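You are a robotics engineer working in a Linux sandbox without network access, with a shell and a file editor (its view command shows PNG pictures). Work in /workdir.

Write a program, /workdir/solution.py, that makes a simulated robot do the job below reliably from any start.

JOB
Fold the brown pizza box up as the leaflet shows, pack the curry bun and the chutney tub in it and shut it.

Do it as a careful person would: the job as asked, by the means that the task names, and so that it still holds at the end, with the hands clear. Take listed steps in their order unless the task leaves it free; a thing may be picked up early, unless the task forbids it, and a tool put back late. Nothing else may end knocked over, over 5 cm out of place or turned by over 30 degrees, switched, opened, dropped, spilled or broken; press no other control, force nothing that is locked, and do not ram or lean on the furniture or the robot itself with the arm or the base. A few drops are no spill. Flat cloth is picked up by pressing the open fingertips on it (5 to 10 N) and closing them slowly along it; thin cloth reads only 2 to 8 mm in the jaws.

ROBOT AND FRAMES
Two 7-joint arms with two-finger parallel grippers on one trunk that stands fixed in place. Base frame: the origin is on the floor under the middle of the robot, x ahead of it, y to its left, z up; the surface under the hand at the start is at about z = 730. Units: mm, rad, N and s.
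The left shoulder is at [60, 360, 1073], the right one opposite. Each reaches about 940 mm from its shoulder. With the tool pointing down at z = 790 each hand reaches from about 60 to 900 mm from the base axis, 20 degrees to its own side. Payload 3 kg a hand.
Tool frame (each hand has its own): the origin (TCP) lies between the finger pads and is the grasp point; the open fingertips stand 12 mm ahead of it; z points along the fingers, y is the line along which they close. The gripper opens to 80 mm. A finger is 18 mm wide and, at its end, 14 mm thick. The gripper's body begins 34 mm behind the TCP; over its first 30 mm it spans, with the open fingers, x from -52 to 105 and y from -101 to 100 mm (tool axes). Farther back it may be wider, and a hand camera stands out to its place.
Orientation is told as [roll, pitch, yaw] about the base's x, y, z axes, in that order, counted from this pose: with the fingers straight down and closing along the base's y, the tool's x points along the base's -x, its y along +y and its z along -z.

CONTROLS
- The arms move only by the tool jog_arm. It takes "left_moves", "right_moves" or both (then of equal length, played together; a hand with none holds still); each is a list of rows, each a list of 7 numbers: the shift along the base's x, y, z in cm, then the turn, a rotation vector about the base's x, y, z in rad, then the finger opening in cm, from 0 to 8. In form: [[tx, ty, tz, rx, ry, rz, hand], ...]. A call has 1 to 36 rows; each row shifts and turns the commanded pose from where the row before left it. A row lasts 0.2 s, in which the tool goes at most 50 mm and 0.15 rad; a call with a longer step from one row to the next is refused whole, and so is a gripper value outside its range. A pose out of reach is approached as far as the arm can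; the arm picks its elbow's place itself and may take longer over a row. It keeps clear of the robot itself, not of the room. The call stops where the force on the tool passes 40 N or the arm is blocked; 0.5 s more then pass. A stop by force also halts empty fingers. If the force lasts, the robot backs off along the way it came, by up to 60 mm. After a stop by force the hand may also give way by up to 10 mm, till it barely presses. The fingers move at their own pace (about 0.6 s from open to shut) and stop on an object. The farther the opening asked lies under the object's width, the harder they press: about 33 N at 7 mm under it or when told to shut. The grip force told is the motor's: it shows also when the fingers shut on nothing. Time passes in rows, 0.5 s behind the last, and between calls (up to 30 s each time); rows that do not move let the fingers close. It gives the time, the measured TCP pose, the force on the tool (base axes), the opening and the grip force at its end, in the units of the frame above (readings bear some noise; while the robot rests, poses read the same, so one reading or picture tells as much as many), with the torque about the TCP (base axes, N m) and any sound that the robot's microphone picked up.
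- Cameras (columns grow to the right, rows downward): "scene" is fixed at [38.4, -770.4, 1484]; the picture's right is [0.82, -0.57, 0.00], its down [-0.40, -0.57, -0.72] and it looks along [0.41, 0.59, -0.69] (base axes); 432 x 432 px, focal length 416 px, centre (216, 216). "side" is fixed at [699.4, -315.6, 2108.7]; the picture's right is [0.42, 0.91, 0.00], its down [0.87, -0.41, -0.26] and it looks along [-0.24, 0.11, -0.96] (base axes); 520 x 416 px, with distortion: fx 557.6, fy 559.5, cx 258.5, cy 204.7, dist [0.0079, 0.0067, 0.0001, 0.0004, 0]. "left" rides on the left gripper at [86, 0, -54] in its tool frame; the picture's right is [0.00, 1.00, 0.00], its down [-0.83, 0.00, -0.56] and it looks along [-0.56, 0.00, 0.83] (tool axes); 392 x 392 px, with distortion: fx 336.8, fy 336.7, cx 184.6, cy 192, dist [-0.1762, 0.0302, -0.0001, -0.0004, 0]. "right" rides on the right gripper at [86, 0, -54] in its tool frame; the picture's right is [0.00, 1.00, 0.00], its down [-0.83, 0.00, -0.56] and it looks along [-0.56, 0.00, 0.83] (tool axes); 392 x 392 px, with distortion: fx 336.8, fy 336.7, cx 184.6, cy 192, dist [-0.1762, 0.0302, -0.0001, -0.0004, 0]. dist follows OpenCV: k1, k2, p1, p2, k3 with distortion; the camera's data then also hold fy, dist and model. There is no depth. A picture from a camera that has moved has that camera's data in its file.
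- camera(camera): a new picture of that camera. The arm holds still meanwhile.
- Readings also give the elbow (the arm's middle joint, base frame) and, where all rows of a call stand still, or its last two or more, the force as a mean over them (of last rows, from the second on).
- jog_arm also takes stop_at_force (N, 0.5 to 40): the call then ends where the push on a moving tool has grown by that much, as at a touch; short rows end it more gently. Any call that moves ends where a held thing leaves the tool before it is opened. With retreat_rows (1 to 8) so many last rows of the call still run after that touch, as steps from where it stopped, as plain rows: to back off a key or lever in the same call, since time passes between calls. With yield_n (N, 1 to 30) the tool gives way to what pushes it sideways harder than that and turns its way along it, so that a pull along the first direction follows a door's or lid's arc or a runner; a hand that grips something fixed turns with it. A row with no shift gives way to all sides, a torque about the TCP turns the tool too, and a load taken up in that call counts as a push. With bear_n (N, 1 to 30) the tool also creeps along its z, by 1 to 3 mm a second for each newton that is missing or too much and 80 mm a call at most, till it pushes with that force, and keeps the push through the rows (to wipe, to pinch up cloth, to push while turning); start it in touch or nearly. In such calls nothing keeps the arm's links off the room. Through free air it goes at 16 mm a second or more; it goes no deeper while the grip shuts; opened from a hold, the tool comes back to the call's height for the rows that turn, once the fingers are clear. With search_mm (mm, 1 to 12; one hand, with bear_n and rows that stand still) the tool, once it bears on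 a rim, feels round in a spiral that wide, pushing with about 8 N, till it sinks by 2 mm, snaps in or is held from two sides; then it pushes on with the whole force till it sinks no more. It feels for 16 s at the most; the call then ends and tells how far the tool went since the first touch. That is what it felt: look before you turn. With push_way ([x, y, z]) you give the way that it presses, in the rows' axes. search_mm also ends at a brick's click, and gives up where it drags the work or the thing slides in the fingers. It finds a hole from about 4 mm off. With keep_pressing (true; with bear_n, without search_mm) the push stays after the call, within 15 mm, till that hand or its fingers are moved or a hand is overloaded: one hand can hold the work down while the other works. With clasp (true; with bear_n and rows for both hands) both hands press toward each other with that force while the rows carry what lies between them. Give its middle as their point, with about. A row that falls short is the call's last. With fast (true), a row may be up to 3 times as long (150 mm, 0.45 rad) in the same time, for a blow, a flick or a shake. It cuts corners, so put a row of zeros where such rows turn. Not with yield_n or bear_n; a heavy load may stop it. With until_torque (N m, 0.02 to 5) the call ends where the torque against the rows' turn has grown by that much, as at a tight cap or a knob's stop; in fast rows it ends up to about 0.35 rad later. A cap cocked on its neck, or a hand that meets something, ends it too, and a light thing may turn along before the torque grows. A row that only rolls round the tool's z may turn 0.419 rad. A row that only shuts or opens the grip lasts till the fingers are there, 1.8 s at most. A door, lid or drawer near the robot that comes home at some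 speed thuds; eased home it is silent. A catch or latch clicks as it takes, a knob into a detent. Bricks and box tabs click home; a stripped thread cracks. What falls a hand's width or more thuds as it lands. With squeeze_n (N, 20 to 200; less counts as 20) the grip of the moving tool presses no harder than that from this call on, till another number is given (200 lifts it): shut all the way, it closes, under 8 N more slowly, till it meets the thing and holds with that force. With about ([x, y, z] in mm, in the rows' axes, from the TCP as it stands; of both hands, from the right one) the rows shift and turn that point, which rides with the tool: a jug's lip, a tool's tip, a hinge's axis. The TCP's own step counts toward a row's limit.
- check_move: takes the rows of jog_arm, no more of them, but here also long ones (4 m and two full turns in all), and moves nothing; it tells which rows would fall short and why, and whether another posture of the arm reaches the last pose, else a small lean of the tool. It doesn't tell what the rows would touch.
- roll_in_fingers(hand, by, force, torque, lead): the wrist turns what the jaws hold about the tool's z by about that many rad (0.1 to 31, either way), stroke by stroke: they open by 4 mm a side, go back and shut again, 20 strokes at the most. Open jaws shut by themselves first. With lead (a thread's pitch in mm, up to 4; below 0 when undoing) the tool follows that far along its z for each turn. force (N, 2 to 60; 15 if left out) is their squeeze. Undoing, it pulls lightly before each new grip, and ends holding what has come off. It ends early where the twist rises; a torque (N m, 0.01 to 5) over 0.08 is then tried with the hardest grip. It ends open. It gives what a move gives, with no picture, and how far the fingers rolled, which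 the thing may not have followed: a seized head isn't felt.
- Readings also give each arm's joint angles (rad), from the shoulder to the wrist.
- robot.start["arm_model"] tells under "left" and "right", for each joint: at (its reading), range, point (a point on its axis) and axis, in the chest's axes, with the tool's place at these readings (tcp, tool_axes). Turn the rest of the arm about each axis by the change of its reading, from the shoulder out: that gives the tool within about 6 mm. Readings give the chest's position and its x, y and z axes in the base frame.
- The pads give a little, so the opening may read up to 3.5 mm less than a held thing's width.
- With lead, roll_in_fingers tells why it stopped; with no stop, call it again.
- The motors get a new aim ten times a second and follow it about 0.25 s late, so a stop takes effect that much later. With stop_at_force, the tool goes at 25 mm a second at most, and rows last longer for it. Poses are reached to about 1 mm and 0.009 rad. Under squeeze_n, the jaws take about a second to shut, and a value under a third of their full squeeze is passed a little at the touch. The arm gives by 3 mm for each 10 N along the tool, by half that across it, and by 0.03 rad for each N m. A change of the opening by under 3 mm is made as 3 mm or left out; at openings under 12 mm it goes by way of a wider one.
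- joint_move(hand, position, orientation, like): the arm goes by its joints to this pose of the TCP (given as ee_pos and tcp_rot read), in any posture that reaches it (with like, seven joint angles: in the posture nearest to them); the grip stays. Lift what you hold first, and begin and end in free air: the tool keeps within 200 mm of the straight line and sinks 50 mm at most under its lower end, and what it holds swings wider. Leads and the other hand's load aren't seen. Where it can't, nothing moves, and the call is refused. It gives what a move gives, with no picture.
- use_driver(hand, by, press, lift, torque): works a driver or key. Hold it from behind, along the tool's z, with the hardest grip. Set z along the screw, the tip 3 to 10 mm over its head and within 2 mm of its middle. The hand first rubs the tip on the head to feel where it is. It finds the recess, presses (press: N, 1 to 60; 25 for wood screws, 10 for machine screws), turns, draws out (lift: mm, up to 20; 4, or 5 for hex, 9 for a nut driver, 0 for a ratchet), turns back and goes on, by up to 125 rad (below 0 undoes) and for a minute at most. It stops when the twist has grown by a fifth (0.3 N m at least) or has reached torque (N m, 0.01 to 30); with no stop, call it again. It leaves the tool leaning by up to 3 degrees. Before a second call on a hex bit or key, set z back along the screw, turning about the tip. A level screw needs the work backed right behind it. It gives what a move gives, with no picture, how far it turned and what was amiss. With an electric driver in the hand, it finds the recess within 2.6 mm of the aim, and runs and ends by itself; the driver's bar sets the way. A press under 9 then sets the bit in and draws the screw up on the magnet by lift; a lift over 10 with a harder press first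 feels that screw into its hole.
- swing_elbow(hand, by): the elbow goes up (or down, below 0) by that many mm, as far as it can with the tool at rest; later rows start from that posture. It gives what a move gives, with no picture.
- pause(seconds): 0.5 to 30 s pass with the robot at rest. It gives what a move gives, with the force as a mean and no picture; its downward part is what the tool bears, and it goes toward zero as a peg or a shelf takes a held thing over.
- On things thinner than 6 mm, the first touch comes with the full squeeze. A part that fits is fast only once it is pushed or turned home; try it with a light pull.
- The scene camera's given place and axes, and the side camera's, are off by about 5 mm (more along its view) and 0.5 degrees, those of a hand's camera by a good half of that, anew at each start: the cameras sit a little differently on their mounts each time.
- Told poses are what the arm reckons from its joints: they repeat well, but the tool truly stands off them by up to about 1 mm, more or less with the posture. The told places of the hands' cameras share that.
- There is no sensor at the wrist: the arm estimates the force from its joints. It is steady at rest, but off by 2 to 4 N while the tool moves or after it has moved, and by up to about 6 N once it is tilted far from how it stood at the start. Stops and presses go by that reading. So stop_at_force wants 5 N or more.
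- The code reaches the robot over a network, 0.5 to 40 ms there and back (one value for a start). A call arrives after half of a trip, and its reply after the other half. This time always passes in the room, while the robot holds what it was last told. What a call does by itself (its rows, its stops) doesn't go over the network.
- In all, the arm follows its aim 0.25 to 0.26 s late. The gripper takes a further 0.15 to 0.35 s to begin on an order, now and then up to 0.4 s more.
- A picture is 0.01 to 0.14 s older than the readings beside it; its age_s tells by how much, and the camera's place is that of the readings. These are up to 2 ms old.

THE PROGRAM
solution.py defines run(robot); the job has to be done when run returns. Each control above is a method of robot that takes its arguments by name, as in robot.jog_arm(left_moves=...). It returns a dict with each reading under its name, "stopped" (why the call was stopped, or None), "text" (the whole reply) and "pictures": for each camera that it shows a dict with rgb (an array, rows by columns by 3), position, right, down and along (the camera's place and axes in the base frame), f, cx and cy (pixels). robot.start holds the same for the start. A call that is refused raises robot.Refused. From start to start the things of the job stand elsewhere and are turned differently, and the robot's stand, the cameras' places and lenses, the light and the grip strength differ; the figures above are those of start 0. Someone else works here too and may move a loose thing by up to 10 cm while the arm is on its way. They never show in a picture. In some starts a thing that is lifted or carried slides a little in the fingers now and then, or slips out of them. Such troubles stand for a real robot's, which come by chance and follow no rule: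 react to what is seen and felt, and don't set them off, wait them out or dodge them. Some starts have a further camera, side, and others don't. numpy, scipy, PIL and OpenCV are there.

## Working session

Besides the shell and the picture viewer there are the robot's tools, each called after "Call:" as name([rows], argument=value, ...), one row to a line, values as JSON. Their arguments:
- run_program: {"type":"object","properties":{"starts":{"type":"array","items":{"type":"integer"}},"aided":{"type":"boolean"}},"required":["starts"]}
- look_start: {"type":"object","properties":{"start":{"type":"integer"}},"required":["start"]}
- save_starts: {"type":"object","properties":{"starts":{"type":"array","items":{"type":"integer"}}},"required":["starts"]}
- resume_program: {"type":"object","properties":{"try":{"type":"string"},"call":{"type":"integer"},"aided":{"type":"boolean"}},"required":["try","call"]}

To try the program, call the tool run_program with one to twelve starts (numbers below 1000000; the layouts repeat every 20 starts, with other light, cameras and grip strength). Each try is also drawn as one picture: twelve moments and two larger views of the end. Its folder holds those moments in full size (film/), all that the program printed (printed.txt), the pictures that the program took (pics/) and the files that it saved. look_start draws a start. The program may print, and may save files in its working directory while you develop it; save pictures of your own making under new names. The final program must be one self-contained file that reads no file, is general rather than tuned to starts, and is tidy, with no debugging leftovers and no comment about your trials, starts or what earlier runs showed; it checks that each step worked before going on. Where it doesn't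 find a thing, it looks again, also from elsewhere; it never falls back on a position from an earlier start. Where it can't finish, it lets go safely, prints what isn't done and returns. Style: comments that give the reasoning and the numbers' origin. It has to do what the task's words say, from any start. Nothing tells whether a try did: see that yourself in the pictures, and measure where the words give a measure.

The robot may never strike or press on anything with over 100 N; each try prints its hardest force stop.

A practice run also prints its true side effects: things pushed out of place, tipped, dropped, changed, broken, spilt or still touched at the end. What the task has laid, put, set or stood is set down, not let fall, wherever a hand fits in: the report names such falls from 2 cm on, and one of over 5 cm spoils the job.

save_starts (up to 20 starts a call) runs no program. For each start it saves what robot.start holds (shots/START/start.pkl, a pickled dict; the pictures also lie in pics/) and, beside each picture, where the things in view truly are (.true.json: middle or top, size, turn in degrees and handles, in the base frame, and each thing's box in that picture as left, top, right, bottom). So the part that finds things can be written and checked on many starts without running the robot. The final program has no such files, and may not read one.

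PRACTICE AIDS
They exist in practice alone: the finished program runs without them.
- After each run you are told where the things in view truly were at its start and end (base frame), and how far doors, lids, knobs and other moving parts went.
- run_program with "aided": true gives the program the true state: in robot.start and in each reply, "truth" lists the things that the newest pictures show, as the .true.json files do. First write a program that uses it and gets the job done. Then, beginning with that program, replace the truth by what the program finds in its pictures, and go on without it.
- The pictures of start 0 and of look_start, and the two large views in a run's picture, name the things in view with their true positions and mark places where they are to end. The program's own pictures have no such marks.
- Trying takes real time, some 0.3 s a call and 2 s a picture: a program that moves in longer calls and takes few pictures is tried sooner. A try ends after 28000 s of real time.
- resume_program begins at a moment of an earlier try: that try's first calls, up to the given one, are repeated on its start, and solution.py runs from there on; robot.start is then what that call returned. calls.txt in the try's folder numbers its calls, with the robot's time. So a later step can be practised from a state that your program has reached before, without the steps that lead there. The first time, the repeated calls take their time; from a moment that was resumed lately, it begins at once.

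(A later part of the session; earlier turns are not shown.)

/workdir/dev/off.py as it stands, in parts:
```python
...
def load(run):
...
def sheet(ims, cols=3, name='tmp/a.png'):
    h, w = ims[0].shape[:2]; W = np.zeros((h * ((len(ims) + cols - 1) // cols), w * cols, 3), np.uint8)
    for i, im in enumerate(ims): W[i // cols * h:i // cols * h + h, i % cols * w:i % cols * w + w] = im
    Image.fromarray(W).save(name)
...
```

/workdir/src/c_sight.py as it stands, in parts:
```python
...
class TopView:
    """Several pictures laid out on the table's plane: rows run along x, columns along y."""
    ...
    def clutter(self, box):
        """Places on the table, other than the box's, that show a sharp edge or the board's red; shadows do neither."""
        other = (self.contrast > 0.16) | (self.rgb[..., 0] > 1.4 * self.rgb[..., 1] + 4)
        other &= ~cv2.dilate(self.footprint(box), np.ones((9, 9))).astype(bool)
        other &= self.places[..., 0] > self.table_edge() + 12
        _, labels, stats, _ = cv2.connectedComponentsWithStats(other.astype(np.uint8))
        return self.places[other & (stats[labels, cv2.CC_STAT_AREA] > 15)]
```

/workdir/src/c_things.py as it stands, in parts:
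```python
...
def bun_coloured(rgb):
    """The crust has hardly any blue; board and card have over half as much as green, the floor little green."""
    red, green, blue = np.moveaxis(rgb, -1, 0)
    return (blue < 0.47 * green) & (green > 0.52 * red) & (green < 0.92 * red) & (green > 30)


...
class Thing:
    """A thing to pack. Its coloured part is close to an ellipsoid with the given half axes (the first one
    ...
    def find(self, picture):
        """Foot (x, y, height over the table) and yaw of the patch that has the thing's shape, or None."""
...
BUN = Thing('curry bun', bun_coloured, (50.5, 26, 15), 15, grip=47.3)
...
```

```bash
cd /workdir; for s in 36 43; do echo "--- $s"; grep -E "==|tub<|bun<|board<|spot|STOP" runs/094_start$s/log.txt | cut -c1-260 | head -24; done; ls runs/094_start43 runs/094_start43/pics | head -60
```

```text
--- 36
== find the blank t=0 elbows [array([ 115.,  335., 1394.]), array([ 111., -341., 1395.])]
[1] survey L(429.6 300.3 320.7) F(1 1 -0) R(429.6 -89.8 320.6) F(-1 2 1) box<411 -132 732 -9/0> bun<513 169 757 -58/0> tub<420 110 757 -58/0> board<479 147 736 -58/0>
    spot [ 439.  -158.8] [439.  -78.8] edge 284.0 {'curry bun': array([ 505.2,  173.8,   36.1, -148.9]), 'chutney tub': array([421. , 105.8,  10.9, 198.1])} [array([ 4.6,  2. ,  2.5,  0.2,  0.2, -0.2]), array([ 3.4, -1.8, -2. , -0. ,  0. , -0.3])]
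== draw the blank clear of the board t=20 elbows [array([ 274.,  345., 1319.]), array([  86., -577., 1316.])]
== fold the near side up t=20 elbows [array([ 274.,  345., 1319.]), array([  86., -577., 1316.])]
[31] drag_up L(-88.0 52.5 2.2) F(-18 4 9) R(2.0 -52.4 2.6) F(1 -1 26) tub<422 109 757 -57/0>
[32] drag_up L(-67.6 52.9 30.1) F(-0 -0 0) R(4.1 -52.8 2.8) F(5 0 26) box<416 -133 731 -11/0> bun<516 169 757 -56/0> tub<425 107 757 -56/0>
[43] drag_up L(-76.1 54.0 31.8) F(-13 4 6) R(1.3 -52.4 2.6) F(8 -0 29) Rs=45 tub<427 107 757 -55/0>
[50] wait L(-32.0 52.7 32.2) F(-12 1 9) R(0.0 -52.2 2.6) F(7 1 29) bun<518 170 757 -55/0>
== move the blank to free room t=91 elbows [array([ 181.,  347., 1376.]), array([ 293., -495., 1258.])]
[56] move_box R(38.0 -300.8 170.3) F(-0 1 -1) board<484 147 736 -56/0>
[61] move_box L(351.9 -159.6 8.5) F(-0 1 1) g2.5/40.1N box<438 -160 731 0/0> tub<430 105 756 -54/0>
== fold the far side up t=114 elbows [array([ 247.,  318., 1337.]), array([  21., -602., 1289.])]
== fold the back ears in t=182 elbows [array([ 275.,  325., 1316.]), array([ 286., -523., 1244.])]
[102] look_from L(1.2 112.4 90.5) F(2 0 -0) R(-0.1 -299.0 170.3) F(-0 2 -2) board<487 146 736 -54/0>
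== fold the front ears in t=211 elbows [array([ 322.,  274., 1249.]), array([ 118., -571., 1316.])]
== fold the front wall up t=238 elbows [array([ 238.,  329., 1345.]), array([ 281., -516., 1256.])]
[138] descend L(-27.9 184.8 13.9) F(-1 2 10) R(-0.1 -63.4 2.8) F(-3 -3 27) tub<432 103 756 -53/0>
[139] drag_up L(-25.8 181.7 10.8) F(-2 4 34) R(0.0 -63.4 2.8) F(-2 -3 27) bun<574 92 745 -53/0> tub<452 77 760 -52/13> board<488 144 747 -54/13>
[140] drag_up L(-26.8 174.8 4.4) F(1 1 4) g79.8/0.9N tub<450 81 756 -53/0> board<487 146 736 -54/0> STOP stopped in row 8 (left hand): the force on the tool passed its limit at 40 N (the readings are from after the 
[156] descend L(-27.7 184.2 13.5) F(-0 0 9) R(-0.3 -64.7 2.9) F(-4 -5 27) tub<451 79 758 -53/4> board<487 145 740 -54/4>
[157] drag_up L(-26.7 182.7 10.7) F(-3 3 35) R(-0.2 -64.7 2.9) F(-2 -4 26) box<437 -157 731 1/0> tub<453 78 760 -55/13> board<488 144 747 -54/13>
[158] drag_up L(-28.2 175.8 4.7) F(-1 -1 2) tub<453 78 756 -56/0> board<487 146 736 -54/0> STOP stopped in row 8 (left hand): the force on the tool passed its limit at 40 N (the readings are from after the 
[174] descend L(-28.7 184.2 13.6) F(-2 1 8) R(0.4 -64.0 2.7) F(-3 -3 27) tub<453 79 757 -58/3> board<487 146 738 -54/3>
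--- 43
== find the blank t=0 elbows [array([  59.,  352., 1399.]), array([ 219., -318., 1355.])]
[1] survey L(430.1 299.8 321.1) F(-1 -2 1) R(429.7 -90.6 320.4) F(-1 -1 -0) box<376 -83 731 -9/0> bun<407 176 757 140/0> tub<478 260 757 140/0> board<433 206 736 140/0> leaf<676 -199 863 -96/0>
    spot [ 385.  -111.8] [405.  -76.8] edge 232.0 {'curry bun': array([404.5, 182.8,  19. ,  50.1]), 'chutney tub': array([  478. ,   263.4,     9.7, -1978.6])} [array([-0.2,  2.1,  1.9,  0. , -0.3, -0.1]), array([ 1.7,  0.5, -2.3,  0.1,  0. , -0.1])]
== draw the blank clear of the board t=20 elbows [array([ 231.,  355., 1351.]), array([ 127., -547., 1332.])]
== fold the near side up t=20 elbows [array([ 231.,  355., 1351.]), array([ 127., -547., 1332.])]
[36] drag_up L(-67.7 53.2 29.9) F(-0 -1 -0) R(3.3 -52.9 3.2) F(6 -5 29) box<380 -84 731 -10/0> bun<411 174 757 141/0> tub<480 260 757 142/0>
[46] drag_up L(-75.5 54.1 30.6) F(-16 2 7) R(0.6 -52.6 2.9) F(9 -2 28) Rs=42 box<382 -84 731 -11/0> bun<414 174 757 143/0>
== move the blank to free room t=96 elbows [array([  32.,  286., 1390.]), array([ 310., -458., 1259.])]
[59] move_box R(78.3 -289.0 170.6) F(-0 -0 -0) board<437 205 736 142/0>
== fold the far side up t=118 elbows [array([ 160.,  305., 1379.]), array([  -0., -606., 1280.])]
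== fold the back ears in t=170 elbows [array([ 207.,  323., 1362.]), array([ 299., -488., 1255.])]
[94] look_from L(-0.3 111.1 89.8) F(-3 -0 2) R(10.3 -301.6 170.6) F(-1 -0 1) board<439 205 736 143/0>
== fold the front ears in t=200 elbows [array([ 286.,  267., 1289.]), array([ 116., -575., 1313.])]
== fold the front wall up t=227 elbows [array([ 155.,  321., 1383.]), array([ 293., -475., 1271.])]
[131] descend L(-29.6 184.2 14.4) F(-0 -0 3) STOP stopped in row 7 (left hand): the force on the tool passed its limit at 40 N (the readings are from after the 
[148] drag_up L(-29.1 183.0 9.7) F(-14 4 36) R(0.9 -63.3 2.9) F(-1 -3 26) bun<354 112 752 153/12> tub<403 152 765 110/13> board<437 202 758 143/13>
[149] drag_up L(-23.4 174.5 9.0) F(1 -3 0) bun<355 110 754 148/16> tub<410 121 756 88/0> board<444 198 736 143/0> STOP stopped in row 9 (left hand): the force on the tool passed its limit at 40 N (the readings are from after the 
[165] descend L(-28.1 184.8 43.1) F(-2 -0 3) STOP stopped in row 7 (left hand): the force on the tool passed its limit at 40 N (the readings are from after the 
runs/094_start43:
calls.txt
film
film.png
fits.pkl
log.txt
pics
printed.txt
shots.pkl
solution.py
state_draw_the_blank_clear_of_the_board.pkl
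state_find_the_blank.pkl
state_fold_the_back_ears_in.pkl
state_fold_the_far_side_up.pkl
state_fold_the_front_ears_in.pkl
state_fold_the_front_wall_up.pkl
state_fold_the_near_side_up.pkl
state_move_the_blank_to_free_room.pkl

runs/094_start43/pics:
000_left.json
000_left.png
000_right.json
000_right.png
000_scene.json
000_scene.png
000_side.json
000_side.png
002_left.json
002_left.png
003_right.json
003_right.png
005_left.json
005_left.png
006_right.json
006_right.png
017_left.json
017_left.png
018_right.json
018_right.png
021_left.json
021_left.png
022_right.json
022_right.png
030_right.json
030_right.png
031_left.json
031_left.png
048_left.json
048_left.png
060_left.json
060_left.png
068_left.json
068_left.png
083_left.json
083_left.png
084_right.json
084_right.png
087_right.json
087_right.png
```

```bash
cd /workdir; cat src/c_sight.py src/c_things.py
```

```text
# ---------------------------------------------------------------------------------------- seeing

class Camera:
    """What is learnt about a hand camera: its colour cast and how far it sits off its told place."""

    MOUNT_ERROR = vec(3, 3, 3, 0.005, 0.005, 0.005)     # mm and rad: a good half of 5 mm and 0.5 degrees

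    def __init__(self):
        self.gains = None
        self.offset = np.zeros(6)

    def balance(self, rgb):
        """The table is grey and fills most of the first picture: make it so."""
        rgb = np.asarray(rgb, np.float32)
        if self.gains is None:
            top = rgb.max(axis=2)
            pale = rgb[(top > 60) & (top < 240) & (rgb.min(axis=2) > 0.72 * top)]
            self.gains = np.median(pale[:, 1:2] / pale, axis=0)
        return rgb * self.gains


def hand_blocks(opening, own):
    """Blocks in the tool frame (low and high corner) that enclose a hand, with a few mm to spare."""
    blocks = [((-13, opening / 2 - 4, -15), (13, opening / 2 + 19, 16)),
              ((-15, opening / 2 - 4, -45), (15, opening / 2 + 32, -15))]
    blocks += [((x0, -y1, z0), (x1, -y0, z1)) for (x0, y0, z0), (x1, y1, z1) in blocks]
    return blocks if own else blocks + [((-55, -105, -110), (110, 105, -30)), ((-110, -110, -400), (110, 110, -110))]


def card_coloured(rgb):
    """Card has 30 to 40 levels less blue than green (40 % less in the shade) and 20 % less green than red. Table and
    leaflet are paler, even in a shadow that the card tints; the board and the floor are redder."""
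    red, green, blue = np.moveaxis(rgb, -1, 0)
    return (green - blue > np.minimum(0.25 * green + 4, 23)) & (green > 0.66 * red) & (green < 1.05 * red)


class Picture:
    """A hand camera's picture, with the places of both hands at that moment."""

    def __init__(self, camera, data, hands):
        self.camera = camera
        self.rgb = camera.balance(data['rgb'])
        self.yellow = self.rgb[..., 1] - self.rgb[..., 2]
        self.told_eye = vec(*data['position'])
        self.told_axes = np.column_stack([data['right'], data['down'], data['along']])
        self.focal, self.centre = vec(data['f'], data['fy']), vec(data['cx'], data['cy']) - 0.5
        self.lens = vec(*data['dist'])
        self.hands = hands      # (TCP, tool axes, blocks) of each

    def view(self):
        offset = self.camera.offset
        return self.told_eye + self.told_axes @ offset[:3], self.told_axes @ cv2.Rodrigues(offset[3:])[0]

    def project(self, points):
        """Columns and rows of points; far off the picture for those that are out of view."""
        eye, axes = self.view()
        x, y, z = np.moveaxis((points - eye) @ axes, -1, 0)
        ahead = np.hypot(x, y) < 1.1 * z
        x, y = x / np.where(ahead, z, np.inf), y / np.where(ahead, z, np.inf)
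        k1, k2, p1, p2, k3 = self.lens
        r2 = x * x + y * y
        scale = 1 + r2 * (k1 + r2 * (k2 + r2 * k3))
        bent = np.stack([x * scale + 2 * p1 * x * y + p2 * (r2 + 2 * x * x),
                         y * scale + 2 * p2 * x * y + p1 * (r2 + 2 * y * y)], axis=-1)
        return np.where(ahead[..., None], self.centre + self.focal * bent, -1e3)

    def rays(self, pixels):
        matrix = np.array([[self.focal[0], 0, self.centre[0]], [0, self.focal[1], self.centre[1]], [0, 0, 1]])
        flat = cv2.undistortPoints(np.asarray(pixels, float).reshape(-1, 1, 2), matrix, self.lens)[:, 0]
        return unit(np.column_stack([flat, np.ones(len(flat))]) @ self.view()[1].T)

    def hidden(self, rays):
        """Which of the rays meet a hand."""
        hit = np.zeros(rays.shape[:-1], bool)
        for tcp, tool, blocks in self.hands:
            eye, own_rays = tool.T @ (self.view()[0] - tcp), rays @ tool + 1e-12
            for low, high in blocks:
                a, b = (low - eye) / own_rays, (high - eye) / own_rays
                hit |= np.maximum(np.minimum(a, b).max(axis=-1), 0) < np.maximum(a, b).min(axis=-1)
        return hit

    def within(self, pixels, margin=1):
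        return ((pixels > margin) & (pixels < np.array(self.yellow.shape[::-1]) - 1 - margin)).all(axis=-1)

    def grid(self, step=4):
        """Rays through a grid of pixels that no hand hides, and whether each shows card."""
        rows, columns = np.mgrid[step // 2:self.rgb.shape[0]:step, step // 2:self.rgb.shape[1]:step].reshape(2, -1)
        rays = self.rays(np.column_stack([columns, rows]))
        clear = ~self.hidden(rays)
        return rays[clear], card_coloured(self.rgb[rows, columns])[clear]


def sample(image, pixels):
    return cv2.remap(image, pixels.astype(np.float32), None, cv2.INTER_LINEAR, borderMode=cv2.BORDER_REPLICATE)


class Outline:
    """The points of a box's rim that stand out against the background in one picture, each matched
    with the place nearby where the card's colour really ends."""

    def __init__(self, box, picture, reach):
        self.picture = picture
        eye = picture.view()[0]
        owners, own_points, along, outward = [], [], [], []
        for index, (name, turn, shift, own_eye, height) in enumerate(box.faces(eye)):
            panel = PANELS[name]
            owners.append(np.full(len(panel.rim), index))
            own_points.append(np.column_stack([panel.rim, np.full(len(panel.rim), height)]))
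            outward.append(panel.outward @ turn[:, :2].T)
            along.append(np.cross(outward[-1], turn[:, 2]))
        self.owners, self.own_points, along, outward = map(np.concatenate, (owners, own_points, along, outward))

        points = self.points(box)
        pixels, rays = picture.project(points), unit(points - eye)
        aside = unit(np.cross(rays, along))
        aside *= np.sign((aside * outward).sum(axis=1, keepdims=True))
        pixel, gap = 1 / picture.focal[0], 5 / np.linalg.norm(points - eye, axis=1, keepdims=True)
        keep = picture.within(pixels, 4) & box.covers(eye, rays - 3 * pixel * aside)
        for angle in (pixel, gap / 2, gap, 5 * pixel):      # slits under 5 mm show no background
            keep &= ~box.covers(eye, rays + angle * aside)
        keep &= ~picture.hidden(rays)
        self.owners, self.own_points, pixels = self.owners[keep], self.own_points[keep], pixels[keep]
        self.normals = unit((picture.project(points + along)[keep] - pixels) @ [[0, -1], [1, 0]])
        self.normals *= np.sign((self.normals * (picture.project(points + aside)[keep] - pixels)).sum(axis=1, keepdims=True))
        self.targets, self.found = self._match(pixels, reach) if keep.any() else (pixels, np.zeros(0, bool))

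    def _match(self, pixels, reach):
        """The steepest fall of yellow along each normal, within reach pixels."""
        steps = np.arange(-reach - 3, reach + 3.1, 0.5)
        profile = sample(self.picture.yellow, pixels[:, None] + steps[:, None] * self.normals[:, None])
        fall = cv2.filter2D(profile, -1, np.array([[1, 2, 2, 1.5, 0, -1.5, -2, -2, -1]]) / 6.5)
        best = 6 + np.argmax(fall[:, 6:-6] * (1 - 0.3 * (steps[6:-6] / reach) ** 2), axis=1)
        before, peak, after = (fall[np.arange(len(best)), best + i] for i in (-1, 0, 1))
        fine = np.clip(0.25 * (after - before) / np.maximum(2 * peak - before - after, 1e-3), -0.5, 0.5)
        targets = pixels + (steps[best] + fine)[:, None] * self.normals
        inside = sample(self.picture.rgb, (targets - 2.5 * self.normals)[:, None])[:, 0]
        return targets, card_coloured(inside) & (peak > 0.3 * (inside[:, 1] - inside[:, 2])) & (peak > 6)

    def points(self, box):
        turns, shifts = map(np.array, zip(*box.frames().values()))
        return np.einsum('nij,nj->ni', turns[self.owners], self.own_points) + shifts[self.owners]

    def misses(self, box):
        """How many pixels the matched points lie off the rim of this box."""
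        return ((self.picture.project(self.points(box)) - self.targets) * self.normals).sum(axis=1)[self.found]


def fit_box(box, pictures, loose, cameras=(), reaches=(16, 8, 4, 3)):
    """Fits the values named in loose (name: how far it may be off) and the given cameras' offsets to the
    pictures. Returns the box and the share of its rim that then lies on an edge."""
    names = list(loose)
    guess = np.concatenate([[box[name] for name in names], np.zeros(6 * len(cameras))])
    spread = np.concatenate([[loose[name] for name in names], *[Camera.MOUNT_ERROR] * len(cameras)])
    values = np.concatenate([guess[:len(names)], *[camera.offset for camera in cameras]])

    def take(values):
        for camera, offset in zip(cameras, values[len(names):].reshape(-1, 6)):
            camera.offset = offset.copy()
        return box.but(zip(names, values))

    for reach in reaches:
        outlines = [Outline(take(values), picture, reach) for picture in pictures]

        def errors(values):
            # Neighbouring points err alike, so each counts less than its own 0.3 pixel would suggest.
            trial = take(values)
            misses = np.concatenate([outline.misses(trial) for outline in outlines])
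            return np.concatenate([misses / (1 + (4 * misses / reach) ** 2) ** 0.4, (values - guess) / spread])

        values = least_squares(errors, values, x_scale=spread, max_nfev=12).x
    box = take(values)
    on_edge = sum((np.abs(outline.misses(box)) < 2).sum() for outline in outlines)
    return box, on_edge / max(sum(len(outline.found) for outline in outlines), 100)


def agreement(box, grids):
    """Pixels of card that this box would cover, less those of background that it would."""
    return sum((2 * card[box.covers(eye, rays)] - 1).sum() for eye, rays, card in grids)


def sweep(box, pictures, choices):
    """Each choice lists changes to the box. Makes, choice by choice, the one that agrees best with the
    pictures; of equally good ones the smallest."""
    grids = [(picture.view()[0], *picture.grid()) for picture in pictures]
    for changes in choices:
        box = box.but(max(changes, key=lambda change: agreement(box.but(change), grids)
                          - 0.1 * sum(abs(value - box[name]) for name, value in change.items())))
    return box


class TopView:
    """Several pictures laid out on the table's plane: rows run along x, columns along y."""

    CELL = 2.0
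    CORNER = vec(100, -800)
    SHAPE = (400, 700)

    def __init__(self, pictures, height=0.0):
        self.places = self.CORNER + self.CELL * np.moveaxis(np.indices(self.SHAPE), 0, -1)
        points = np.dstack([self.places, np.full(self.SHAPE, TABLE_Z + height)])
        self.rgb, self.contrast = np.zeros((*self.SHAPE, 3), np.float32), np.zeros(self.SHAPE, np.float32)
        nearest = np.full(self.SHAPE, np.inf)
        for picture in pictures:
            rays, pixels = points - picture.view()[0], picture.project(points)
            distance = np.linalg.norm(rays, axis=-1)
            better = picture.within(pixels, 3) & (distance < nearest)
            better[better] = ~picture.hidden(rays[better])
            nearest[better] = distance[better]
            self.rgb[better] = sample(picture.rgb, pixels)[better]
            # Change of brightness across 3 pixels, as a share of it: the same in light and shade.
            grey = np.log(cv2.GaussianBlur(picture.rgb[..., 1], (0, 0), 1.0) + 25)
            self.contrast[better] = sample(cv2.morphologyEx(grey, cv2.MORPH_GRADIENT, np.ones((3, 3))), pixels)[better]
        self.seen = np.isfinite(nearest)

    def footprint(self, box):
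        """Cells under the box."""
        mask = np.zeros(self.SHAPE, np.uint8)
        for name, (turn, shift) in box.frames().items():
            corners = PANELS[name].corners @ turn[:2, :2].T + shift[:2]
            cv2.fillConvexPoly(mask, np.rint((corners - self.CORNER) / self.CELL).astype(np.int32)[:, ::-1], 1)
        return mask

    def find_box(self, box):
        """The place where the box, folded as given, covers most card and has least round it."""
        card = np.where(card_coloured(self.rgb), 1, -1).astype(np.float32) * self.seen
        half = 190      # cells: the blank reaches 350 mm from the middle of its base
        card = cv2.copyMakeBorder(card, half, half, half, half, cv2.BORDER_CONSTANT, value=0)
        x, y = self.CORNER + self.CELL * half

        def best_at(yaw):
            inner = self.footprint(box.but({'x': x, 'y': y, 'yaw': yaw}))[:2 * half + 1, :2 * half + 1]
            pattern = 2.0 * inner - cv2.dilate(inner, np.ones((21, 21)))
            _, score, _, (column, row) = cv2.minMaxLoc(cv2.matchTemplate(card, pattern.astype(np.float32), cv2.TM_CCORR))
            return score, *self.places[row, column], yaw

        rough = max(map(best_at, range(-180, 180, 6)))[3]
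        return box.but(zip(Box.PLACE, max(map(best_at, range(rough - 4, rough + 5)))[1:]))

    def table_edge(self):
        """The x at which the grey table begins."""
        grey = self.seen & (self.rgb.min(axis=2) > 0.75 * self.rgb.max(axis=2)) & (self.rgb[..., 1] > 60)
        table = (grey | card_coloured(self.rgb)).sum(axis=1) > 0.6 * self.seen.sum(axis=1)
        deep = np.convolve(table, np.ones(30), 'valid') == 30
        return self.places[np.argmax(deep), 0, 0]

    def clutter(self, box):
        """Places on the table, other than the box's, that show a sharp edge or the board's red; shadows do neither."""
        other = (self.contrast > 0.16) | (self.rgb[..., 0] > 1.4 * self.rgb[..., 1] + 4)
        other &= ~cv2.dilate(self.footprint(box), np.ones((9, 9))).astype(bool)
        other &= self.places[..., 0] > self.table_edge() + 12
        _, labels, stats, _ = cv2.connectedComponentsWithStats(other.astype(np.uint8))
        return self.places[other & (stats[labels, cv2.CC_STAT_AREA] > 15)]


# ------------------------------------------------------------------------------- the bun and the tub

def bun_coloured(rgb):
    """The crust has hardly any blue; board and card have over half as much as green, the floor little green."""
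    red, green, blue = np.moveaxis(rgb, -1, 0)
    return (blue < 0.47 * green) & (green > 0.52 * red) & (green < 0.92 * red) & (green > 30)


def lid_coloured(rgb):
    red, green, blue = np.moveaxis(rgb, -1, 0)
    return (green > 1.15 * red + 5) & (green > 1.12 * blue + 5)


class Thing:
    """A thing to pack. Its coloured part is close to an ellipsoid with the given half axes (the first one
    the longest), whose middle stands that high over the thing's foot. grip is the opening that holds it."""

    def __init__(self, name, coloured, half_axes, middle, grip):
        self.name, self.coloured, self.half_axes, self.middle, self.grip = name, coloured, vec(*half_axes), middle, grip

    def find(self, picture):
        """Foot (x, y, height over the table) and yaw of the patch that has the thing's shape, or None."""
        mask = self.coloured(cv2.GaussianBlur(picture.rgb, (0, 0), 1.0)).astype(np.uint8)
        mask = cv2.morphologyEx(mask, cv2.MORPH_OPEN, np.ones((3, 3)))
        fits = []
        for contour in cv2.findContours(mask, cv2.RETR_EXTERNAL, cv2.CHAIN_APPROX_NONE)[0]:
            if cv2.contourArea(contour) > 250:
                # Glare bites notches out of the patch: only points on its hull are on the true outline.
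                hull, pixels = cv2.convexHull(contour), contour[:, 0].astype(float)
                pixels = pixels[[cv2.pointPolygonTest(hull, tuple(pixel), True) < 1.5 for pixel in pixels]]
                rays = picture.rays(pixels)
                own = picture.within(pixels, 2) & ~picture.hidden(rays)
                if own.sum() > 0.6 * cv2.arcLength(hull, True) / 1.1:
                    fits.append(self._fit(picture.view()[0], rays[own]))
        fits = [(miss, place) for miss, place in fits if miss < 0.03 and -25 < place[2] < 40]
        return min(fits, key=lambda fit: fit[0])[1] if fits else None

    def _fit(self, eye, rays):
        """Squeezed so that the ellipsoid is a ball of radius 1, each ray of the outline grazes it."""
        def misses(place):
            squeeze = turn_z(place[3]) / self.half_axes
            to_middle = (place[:3] + (0, 0, TABLE_Z + self.middle) - eye) @ squeeze
            return np.linalg.norm(np.cross(unit(rays @ squeeze), to_middle), axis=1) - 1

        spots = eye[:2] + rays[:, :2] * (TABLE_Z + self.middle - eye[2]) / np.minimum(rays[:, 2:], -0.1)
        longest = np.linalg.eigh(np.cov(spots.T))[1][:, 1]
        guess = vec(*spots.mean(axis=0), 0, math.degrees(math.atan2(longest[1], longest[0])))
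        fit = least_squares(misses, guess, loss='cauchy', f_scale=0.03, max_nfev=30)
        return np.median(np.abs(fit.fun)), fit.x


BOARD = 12.0        # thickness of the serving board
# Squeezed to 47.3 mm the bun pushes back with under 2 N, far from the 7 N that dent it. The tub is 43 mm
# across under its lid.
BUN = Thing('curry bun', bun_coloured, (50.5, 26, 15), 15, grip=47.3)
TUB = Thing('chutney tub', lid_coloured, (23.5, 23.5, 4), 27, grip=41)
```

View /workdir/runs/094_start36/film.png

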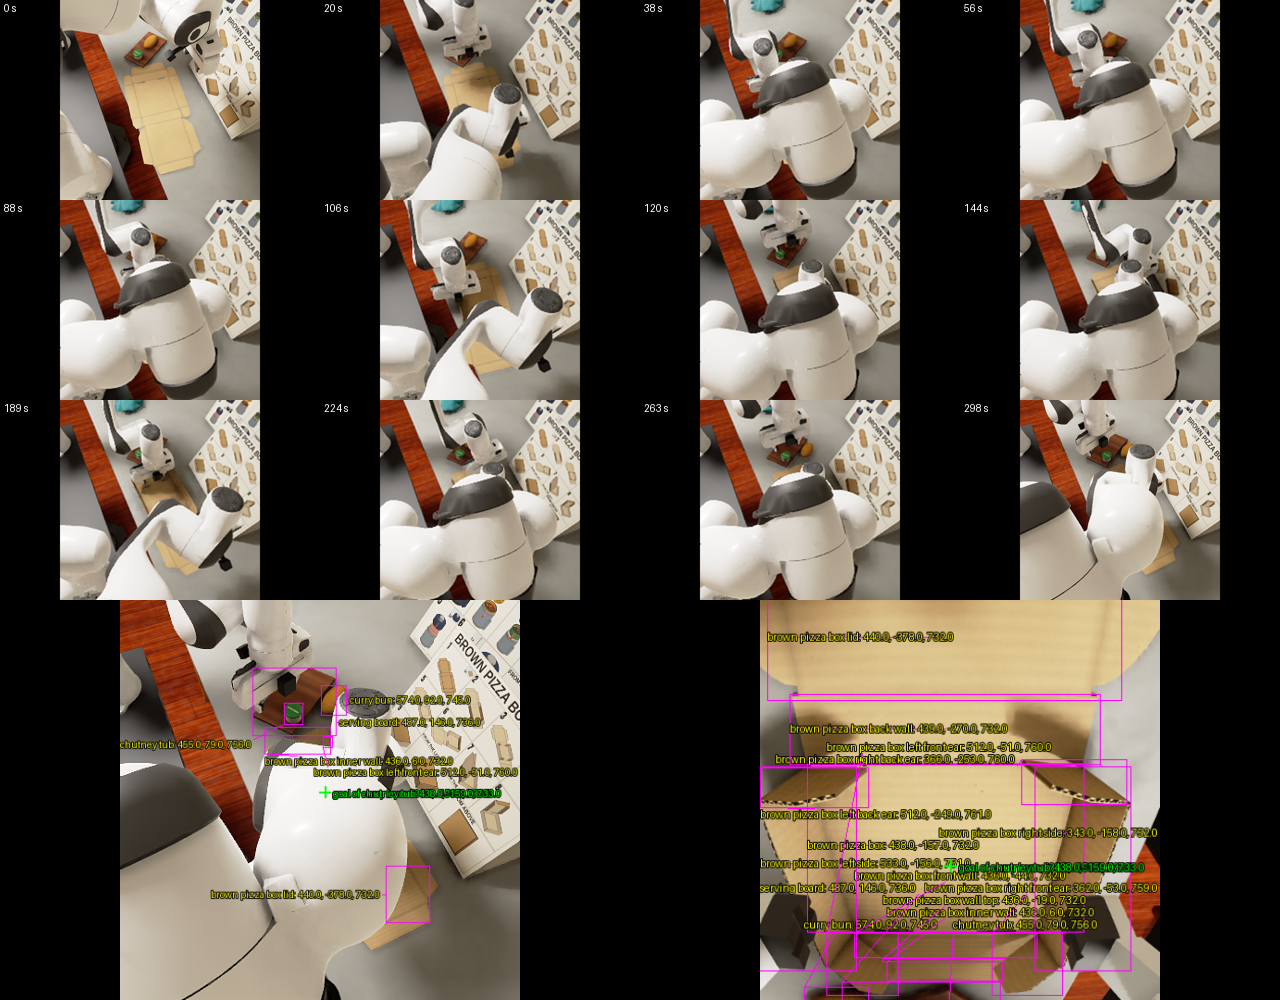

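```bash
cd /workdir; cat dev/off.py; cat tmp/v1.py; python3 - <<'E'
import json
t=json.load(open('shots/16/pics/000_scene.true.json')) if __import__('os').path.exists('shots/16/pics/000_scene.true.json') else None
print([x for x in (t if isinstance(t,list) else t['things']) if 'board' in x['name']] if t else None)
E
```

```text
"""offline helpers: load the pictures of a run as Picture objects"""
import sys, pickle, glob, os
os.chdir('/workdir')
for f in ('a_head','b_box','c_sight','c_things'): exec(open(f'src/{f}.py').read())
from PIL import Image
np.set_printoptions(precision=2, suppress=True, linewidth=200)
TN = {'left side':('side',1),'right side':('side',-1),'left front ear':('ear',1,1),'right front ear':('ear',-1,1),'left back ear':('ear',1,-1),'right back ear':('ear',-1,-1),'front wall':'front wall','wall top':'wall top','inner wall':'inner wall','back wall':'back wall','lid':'lid','left lid wing':('wing',1),'right lid wing':('wing',-1),'lid flap':'flap'}
def rundir(run): return f'runs/{run}' if os.path.isdir(f'runs/{run}') else sorted(glob.glob(f'runs/{run}*'))[0]
def load(run):
    S = pickle.load(open(rundir(run) + '/shots.pkl', 'rb')); cams = {LEFT: Camera(), RIGHT: Camera()}; T = {}
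    for d in S:
        if d['cam'] not in cams: continue
        d['pic']['rgb'] = cv2.imdecode(np.frombuffer(d['pic']['rgb'], np.uint8), 1); r = d['reading']
        hands = [(vec(*r[h + '_ee_pos']), Rotation.from_euler('xyz', r[h + '_tcp_rot']).as_matrix() @ DOWN, hand_blocks(r[h + '_opening'], h == d['cam'])) for h in cams]
        d['P'] = Picture(cams[d['cam']], d['pic'], hands)
        T = {**T, **{t['name']: t for t in d['truth'] or []}}; d['T'] = T
        if 'brown pizza box' in T:
            b = T['brown pizza box']
            d['box'] = Box({'x': b['centre'][0], 'y': b['centre'][1], 'yaw': (b['yaw'] + 360) % 360 - 180., **{v: T['brown pizza box ' + k]['now'] for k, v in TN.items() if 'brown pizza box ' + k in T}})
    return [d for d in S if 'P' in d], cams
def draw(box, P, k=2, reach=3):
    im = cv2.resize(np.clip(P.rgb, 0, 255).astype(np.uint8), None, fx=k, fy=k, interpolation=cv2.INTER_CUBIC)
    o = Outline(box, P, reach); q = P.project(o.points(box)); m = np.zeros(len(q)); m[o.found] = o.misses(box)
    for p, f, e in zip(q, o.found, m): cv2.circle(im, tuple(int(v) for v in (p + .5) * k), 1, (0, 160, 0) if f and abs(e) < 1 else (0, 0, 255) if f else (255, 0, 0), -1)
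    return im
def sheet(ims, cols=3, name='tmp/a.png'):
    h, w = ims[0].shape[:2]; W = np.zeros((h * ((len(ims) + cols - 1) // cols), w * cols, 3), np.uint8)
    for i, im in enumerate(ims): W[i // cols * h:i // cols * h + h, i % cols * w:i % cols * w + w] = im
    Image.fromarray(W).save(name)
def fits(run):
    """each fit of a run: its pictures (with the cameras as they were), the box believed before, the truth"""
    S, cams = load(run); F = pickle.load(open(rundir(run) + '/fits.pkl', 'rb'))
    for f in F:
        G = [d for d in S if d['n'] <= f['n']][-f['count']:]; f['G'] = G; f['P'] = []
        for d in G:
            c = Camera(); c.gains, c.offset = f['cams'][d['cam']]; f['P'].append(Picture(c, d['pic'], d['P'].hands))
        f['true'] = G[-1].get('box'); f['box'] = Box(f['box']); f['run'] = run
    return F
def tint(box, P, k=1.4):
    im = draw(box, P, k); m = cv2.resize(card_coloured(P.rgb).astype(np.uint8), im.shape[1::-1], interpolation=cv2.INTER_NEAREST)
    cv2.drawContours(im, cv2.findContours(m, cv2.RETR_LIST, cv2.CHAIN_APPROX_NONE)[0], -1, (255, 0, 255), 1); return im
exec(open('dev/off.py').read())
for f in ('d_hands', 'e_job'): exec(open(f'src/{f}.py').read())
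ims = []
seen = {}
for d in sorted(glob.glob('runs/0[89]*')):
    if os.path.exists(d + '/state_find_the_blank.pkl'): seen[int(d.split('start')[1]) % 20] = d[5:]
for k, run in sorted(seen.items()):
    S, cams = load(run); P = [d['P'] for d in S[:4]]
    top = TopView(P); box = fit_box(top.find_box(Box()), P, {'x': 20, 'y': 20, 'yaw': 5})[0]
    im = np.clip(top.rgb, 0, 255).astype(np.uint8); c = top.clutter(box); ij = ((c - top.CORNER) / top.CELL).astype(int); im[ij[:, 0], ij[:, 1]] = (255, 0, 0)
    ims.append(cv2.resize(np.ascontiguousarray(im[50:330, 90:570][::-1, ::-1]), None, fx=.62, fy=.62, interpolation=cv2.INTER_AREA))
    own = (c - box.place[:2]) @ turn_z(box['yaw'])[:2, :2]
    J = Job.__new__(Job); J.box = box; J.room = c, top.table_edge()
    print(k, run, box.place.round(), (np.abs(own - (-105, 110)) < 50).all(axis=1).any(), J.free_spot((170, 215), 9999).round(), J.free_spot((152, 137), 775).round())
sheet(ims, 4)
[{'name': 'serving board', 'centre': [479.0, 147.0, 736.0], 'size': [120.0, 220.0, 12.0], 'yaw': -58.0, 'tilt': 0, 'foot_top_z': [730.0, 743.0], 'box': [142, 150, 215, 203]}]
```

```bash
cd /workdir; cat > tmp/v4.py <<'E'
exec(open('dev/off.py').read())
ims=[]
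for run in ('094_start36','094_start43'):
    S,c=load(run)
    P=[d['P'] for d in S[:4]]; top=TopView(P); box=S[0]['box']
    im=np.clip(top.rgb,0,255).astype(np.uint8); cl=top.clutter(box); ij=((cl-top.CORNER)/top.CELL).astype(int); im2=im.copy(); im2[ij[:,0],ij[:,1]]=(255,0,0)
    for i in (im,im2): ims.append(cv2.resize(np.ascontiguousarray(i[70:266,370:566][::-1,::-1]),None,fx=2,fy=2))
    ims.append(np.clip(S[4]['P'].rgb,0,255).astype(np.uint8))
    d=[d for d in S if d['cam']=='left' and d['n']<135][-1]; ims.append(np.clip(d['P'].rgb,0,255).astype(np.uint8))
sheet(ims,4)
E
python3 tmp/v4.py
```

```text
(no output)
```

View /workdir/tmp/a.png

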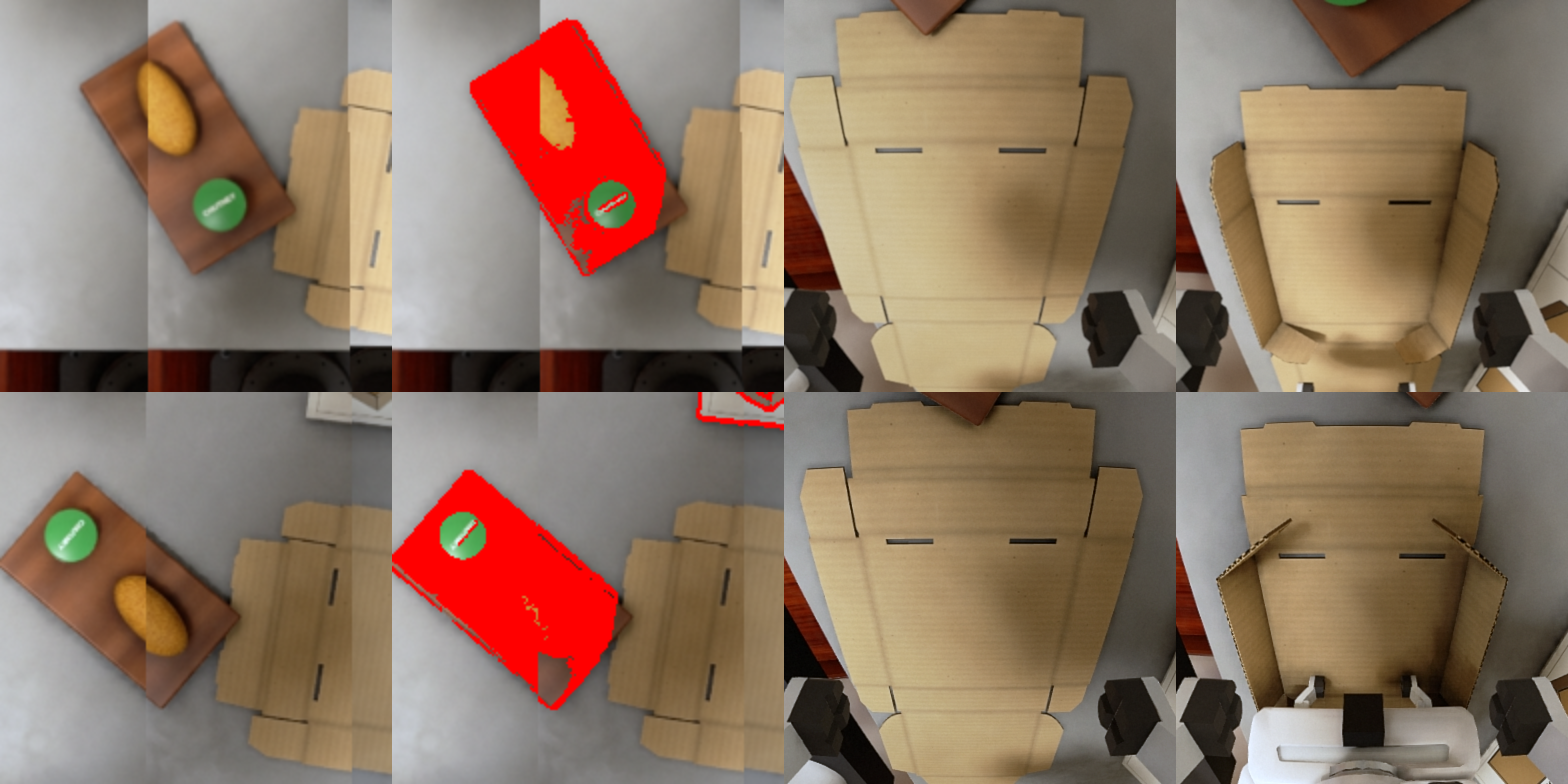

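```bash
cd /workdir; for s in 78 47; do echo "--- $s"; sed -n '/== pack the curry/,/== pack the chut/p' runs/094_start$s/log.txt | cut -c1-200 | head -24; done; echo; sed -n '/== pack the curry/,/== pack the chut/p' runs/094_start32/log.txt | cut -c1-200 | sed -n 5,22p; ./sm 094_start47 | grep -E "STOP|!!" | cut -c1-400; ./sm 094_start55 | grep -E "STOP|!!" | cut -c1-400 | head -4; ./sm 094_start78 | grep -E "STOP|!!" | cut -c1-500 | head -3
```

```text
--- 78
== pack the curry bun t=684 elbows [array([  45.,  266., 1385.]), array([  35., -447., 1387.])]
[344] search L(459.3 306.8 149.7) F(1 1 0)
[345] picture cam left
[346] hover L(19.7 -0.3 86.1) F(0 2 0)
[347] picture cam left
[348] search L(458.8 306.5 150.3) F(0 1 -0)
[349] picture cam left
[350] hover L(19.3 0.1 85.2) F(1 1 0)
[351] picture cam left
[352] search L(459.2 306.1 150.8) F(0 1 -1)
[353] picture cam left
[354] hover L(19.8 0.1 83.5) F(1 1 0)
[355] picture cam left
[356] search L(459.0 306.2 150.5) F(0 1 -0)
[357] picture cam left
[358] hover L(19.9 0.2 84.1) F(-1 0 1)
[359] picture cam left
[360] search L(459.2 306.3 150.5) F(0 1 -0)
[361] picture cam left
!! pack the curry bun Failed('it does not lie still')
[362] lift L(459.1 306.3 150.4) F(0 1 -0) R(412.9 -317.6 200.0) F(-1 -0 -0)
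[363] lift L(458.6 345.8 150.2) F(-0 0 0) R(412.8 -358.4 200.7) F(-2 1 -2)
[364] go_home L(459.6 346.3 200.7) F(0 2 -0) R(413.0 -358.3 199.4) F(-1 1 -1)
[365] go_home L(470.1 59.7 199.7) F(-0 2 -1) R(480.0 -370.0 200.5) F(-1 0 0)
--- 47
== pack the curry bun t=625 elbows [array([ 161.,  346., 1383.]), array([  65., -419., 1394.])]
[328] search L(515.8 269.2 150.1) F(1 -1 -0)
[329] picture cam left
[330] hover L(19.5 -0.2 84.7) F(0 1 0)
[331] picture cam left
[332] search L(515.2 270.2 149.6) F(0 -1 -0)
[333] picture cam left
[334] hover L(20.1 -0.1 84.9) F(0 -0 1)
[335] picture cam left
[336] search L(514.3 269.6 150.3) F(0 0 0)
[337] picture cam left
[338] hover L(20.8 -0.3 84.9) F(-0 -1 1)
[339] picture cam left
[340] search L(514.4 270.3 149.6) F(0 -1 0)
[341] picture cam left
[342] hover L(20.4 -0.0 85.3) F(1 1 0)
[343] picture cam left
[344] search L(514.4 269.2 149.9) F(2 2 -0)
[345] picture cam left
!! pack the curry bun Failed('it does not lie still')
[346] lift L(514.4 269.0 149.9) F(2 2 -0) R(458.8 -406.6 200.3) F(-1 -2 0)
[347] lift L(514.4 310.3 150.0) F(1 -0 0) R(458.4 -447.2 200.3) F(1 -2 1)
[348] go_home L(514.3 309.5 199.6) F(1 0 -0) R(458.4 -447.2 200.3) F(1 -2 -0)
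[349] go_home L(469.9 60.3 200.4) F(-0 1 -1) R(480.3 -369.6 200.3) F(1 0 1)

[362] picture cam left
[363] take L(0.1 -0.3 49.8) F(1 0 -0)
[364] touch_down L(-0.2 -0.5 12.0) F(-1 -2 1) STOP stopped in row 18 (left hand): the force on the tool changed by as much as was asked; the commanded pose now l
[365] take L(0.2 0.8 16.2) F(-0 -2 0)
[366] take L(0.3 0.8 16.2) F(-0 -2 0)
[367] take L(0.2 0.7 16.1) F(-1 -2 0) g45.6/2.6N bun<391 135 757 112/0> STOP stopped in row 3 (left hand): the held thing left the tool; the commanded pose is now the measured one
[368] wait
[369] wait
[370] wait
[371] wait
[372] carry L(0.2 0.9 70.6) F(-0 -0 -1)
[373] wait
[374] wait
[375] wait
[376] wait
[377] wait
[378] wait
!! pack the curry bun Failed('it has slipped out of the jaws')
== fold the far side up t=101;[69] drag_up box<439 -74 2> STOP row 5 (right hand): F 40 N ;!! fold the far side up Failed('row 5 (right hand): F 40 N 
== pack the curry bun t=625;!! pack the curry bun Failed('it does not lie still');[367] touch_down STOP row 17 (left hand): the force on the tool changed by as much as was asked; the;[370] take g47.3/1.4N STOP row 3 (left hand): the held thing left the tool; the commanded pose is no
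== pack the chutney tub t=708;[386] touch_down STOP row 18 (left hand): the force on the tool changed by as much as was asked; the
== shut the box t=741;[411] tuck_flap STOP row 6 (right hand): the force on the tool changed by as much as was asked; the ;[420] tuck_flap STOP row 6 (right hand): the force on the tool changed by as much as was asked; the ;[429] tuck_flap STOP row 6 (right hand): the force on the tool changed by as much as was asked; the ;!! shut the box Failed('the lid does not stay down');[453] shut Lbe=94 Rbe=
== fold the near side up t=22;[42] drag_up Rs=3 box<428 -202 3> STOP row 2 (right hand): F 40 N ;!! fold the near side up Failed('row 2 (right hand): F 40 N 
== lock the inner wall t=302;[205] press g9.2/20.0N wt=81 iw=100 STOP row 2 (left hand): F 40 N ;!! lock the inner wall Failed('row 2 (left hand): F 40 N 
== pack the curry bun t=676;[372] touch_down STOP row 17 (left hand): the force on the tool changed by as much as was asked; the;[375] take g46.8/1.2N bun<332 138 757 101> STOP row 2 (left hand): the held thing left the tool; the
== pack the chutney tub t=704;[391] touch_down STOP row 17 (left hand): the force on the tool changed by as much as was asked; the
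== lock the inner wall t=274;[169] unpinch SHORT row 3 (row 3: the arm would meet the other arm; ;!! lock the inner wall Failed('right : row 3 (row 3: the arm would meet the other arm; ;[174] go_home ELBOW -644 STOP row 7 (right hand): the arm was blocked; the commanded pose is now the;[202] seat_tabs g9.2/21.9N wt=80 iw=100 | heard: click, click
== pack the curry bun t=684;!! pack the curry bun Failed('it does not lie still');[383] touch_down STOP row 17 (left hand): the force on the tool changed by as much as was asked; the;[386] take g46.7/2.2N bun<462 284 757 124> STOP row 2 (left hand): the held thing left the tool; the
== pack the chutney tub t=780;[402] touch_down STOP row 18 (left hand): the force on the tool changed by as much as was asked; the
```

```bash
cd /workdir; grep -nE "^ *(36[5-9]|37[0-8])\b" runs/094_start32/calls.txt | cut -c1-220; cat > tmp/v5.py <<'E'
exec(open('dev/off.py').read())
ims=[]
for run,ns in (('094_start78',(345,347,381)),('094_start47',(329,331,365))):
    S,c=load(run)
    for d in S:
        if d['n'] in ns:
            P=d['P']; im=np.clip(P.rgb,0,255).astype(np.uint8).copy(); m=bun_coloured(cv2.GaussianBlur(P.rgb,(0,0),1.0)).astype(np.uint8)
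            cv2.drawContours(im, cv2.findContours(m, cv2.RETR_LIST, cv2.CHAIN_APPROX_NONE)[0], -1, (255, 0, 255), 1)
            ims.append(im); print(run,d['n'],BUN.find(P), d['T']['curry bun']['centre'])
sheet(ims,3)
E
python3 tmp/v5.py
```

```text
365:365 682.3 s jog_arm
366:366 683.8 s jog_arm
367:367 685.0 s jog_arm
368:368 686.5 s pause
369:369 688.0 s pause
370:370 689.5 s pause
371:371 691.0 s pause
372:372 692.8 s jog_arm
373:373 693.8 s pause
374:374 694.8 s pause
375:375 695.9 s pause
376:376 696.9 s pause
377:377 697.9 s pause
378:378 698.9 s pause
094_start78 345 [ 464.29  285.94   11.54 -144.81] [461.0, 286.0, 757.0]
094_start78 347 [ 463.15  287.93    8.03 -145.8 ] [461.0, 286.0, 757.0]
094_start78 381 [ 463.08  287.88    8.24 -145.91] [461.0, 286.0, 757.0]
094_start47 329 [515.82 250.09  11.1  166.93] [511.0, 248.0, 757.0]
094_start47 331 [515.11 251.79   7.34 167.23] [511.0, 248.0, 757.0]
094_start47 365 [515.22 251.83   7.65 167.26] [511.0, 248.0, 757.0]
```

View /workdir/tmp/a.png

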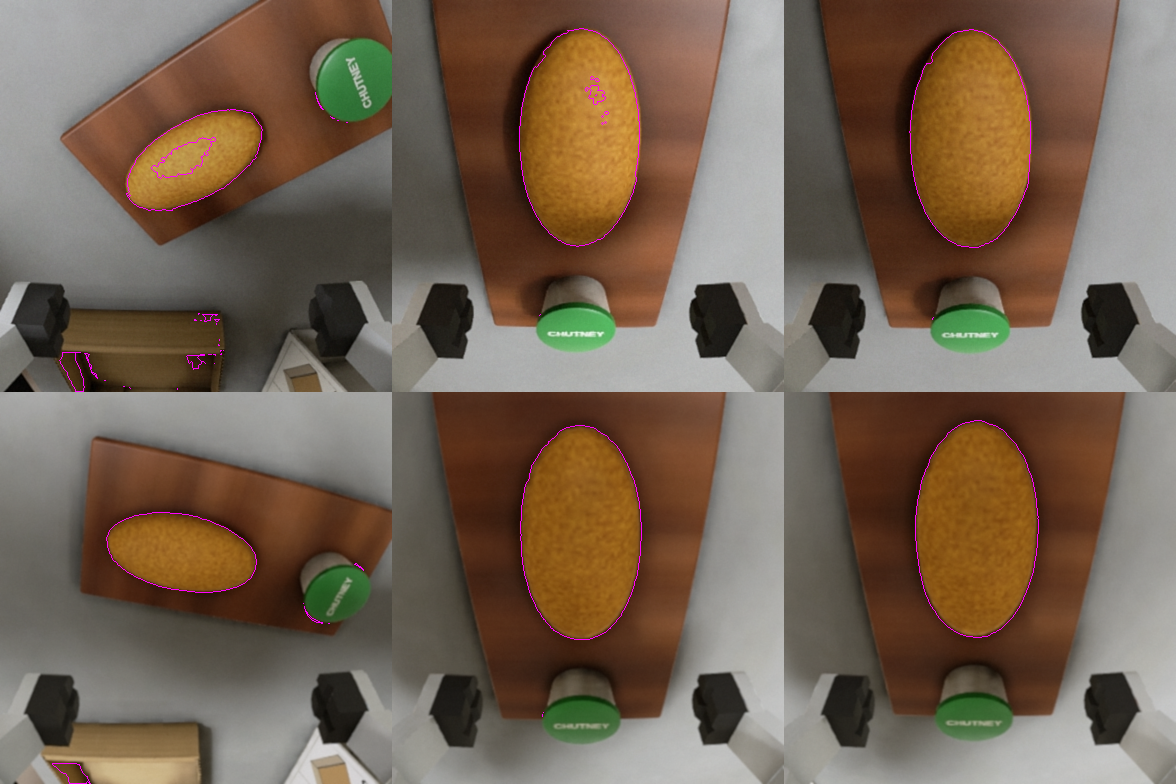

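```bash
cd /workdir; cat > tmp/v5.py <<'E'
exec(open('dev/off.py').read())
for run,ns in (('094_start78',(345,347,351,355,359,381)),('094_start47',(329,331,335,339,365))):
    S,c=load(run); st=pickle.load(open(f'runs/{run}/state_find_the_blank.pkl','rb'))
    for h in c: c[h].offset=st['cams'][h]['offset']
    of=Thing._fit
    def f(s,*a):
        r=of(s,*a); print('   ',r); return r
    Thing._fit=f
    for d in S:
        if d['n'] in ns:
            P=d['P']; print(run,d['n'],BUN.find(P), d['T']['curry bun']['centre'], d['T']['curry bun']['yaw'])
    Thing._fit=of
E
python3 tmp/v5.py
```

```text
    (np.float64(0.010072452753569827), array([ 461.57,  286.89,   14.15, -145.14]))
094_start78 345 [ 461.57  286.89   14.15 -145.14] [461.0, 286.0, 757.0] 124.0
    (np.float64(0.0007317999732358027), array([ 455.66,  225.66,  140.79, -194.68]))
094_start78 347 None [461.0, 286.0, 757.0] 124.0
    (np.float64(0.0006896192324968298), array([ 455.6 ,  224.74,  140.07, -195.99]))
094_start78 351 None [461.0, 286.0, 757.0] 124.0
    (np.float64(0.0006986988130294192), array([ 457.2 ,  224.66,  138.63, -195.2 ]))
094_start78 355 None [461.0, 286.0, 757.0] 124.0
    (np.float64(0.0006881856419658217), array([ 456.67,  224.07,  139.44, -196.55]))
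094_start78 359 None [461.0, 286.0, 757.0] 124.0
    (np.float64(0.010567644896947392), array([ 464.37,  284.95,   11.26, -145.86]))
094_start78 381 [ 464.37  284.95   11.26 -145.86] [461.0, 286.0, 757.0] 124.0
    (np.float64(0.011571323294262914), array([511.3 , 250.75,  16.67, 166.62]))
094_start47 329 [511.3  250.75  16.67 166.62] [511.0, 248.0, 757.0] 77.0
    (np.float64(0.0017076454598639046), array([483.84, 232.07, 143.03, 151.71]))
094_start47 331 None [511.0, 248.0, 757.0] 77.0
    (np.float64(0.0023262240788638477), array([496.09, 260.15, 142.75, 172.44]))
094_start47 335 None [511.0, 248.0, 757.0] 77.0
    (np.float64(0.0020939034232039244), array([496.27, 265.85, 143.15, 175.88]))
094_start47 339 None [511.0, 248.0, 757.0] 77.0
    (np.float64(0.0068676718860658514), array([513.64, 247.91,  13.18, 166.91]))
094_start47 365 [513.64 247.91  13.18 166.91] [511.0, 248.0, 757.0] 77.0
```

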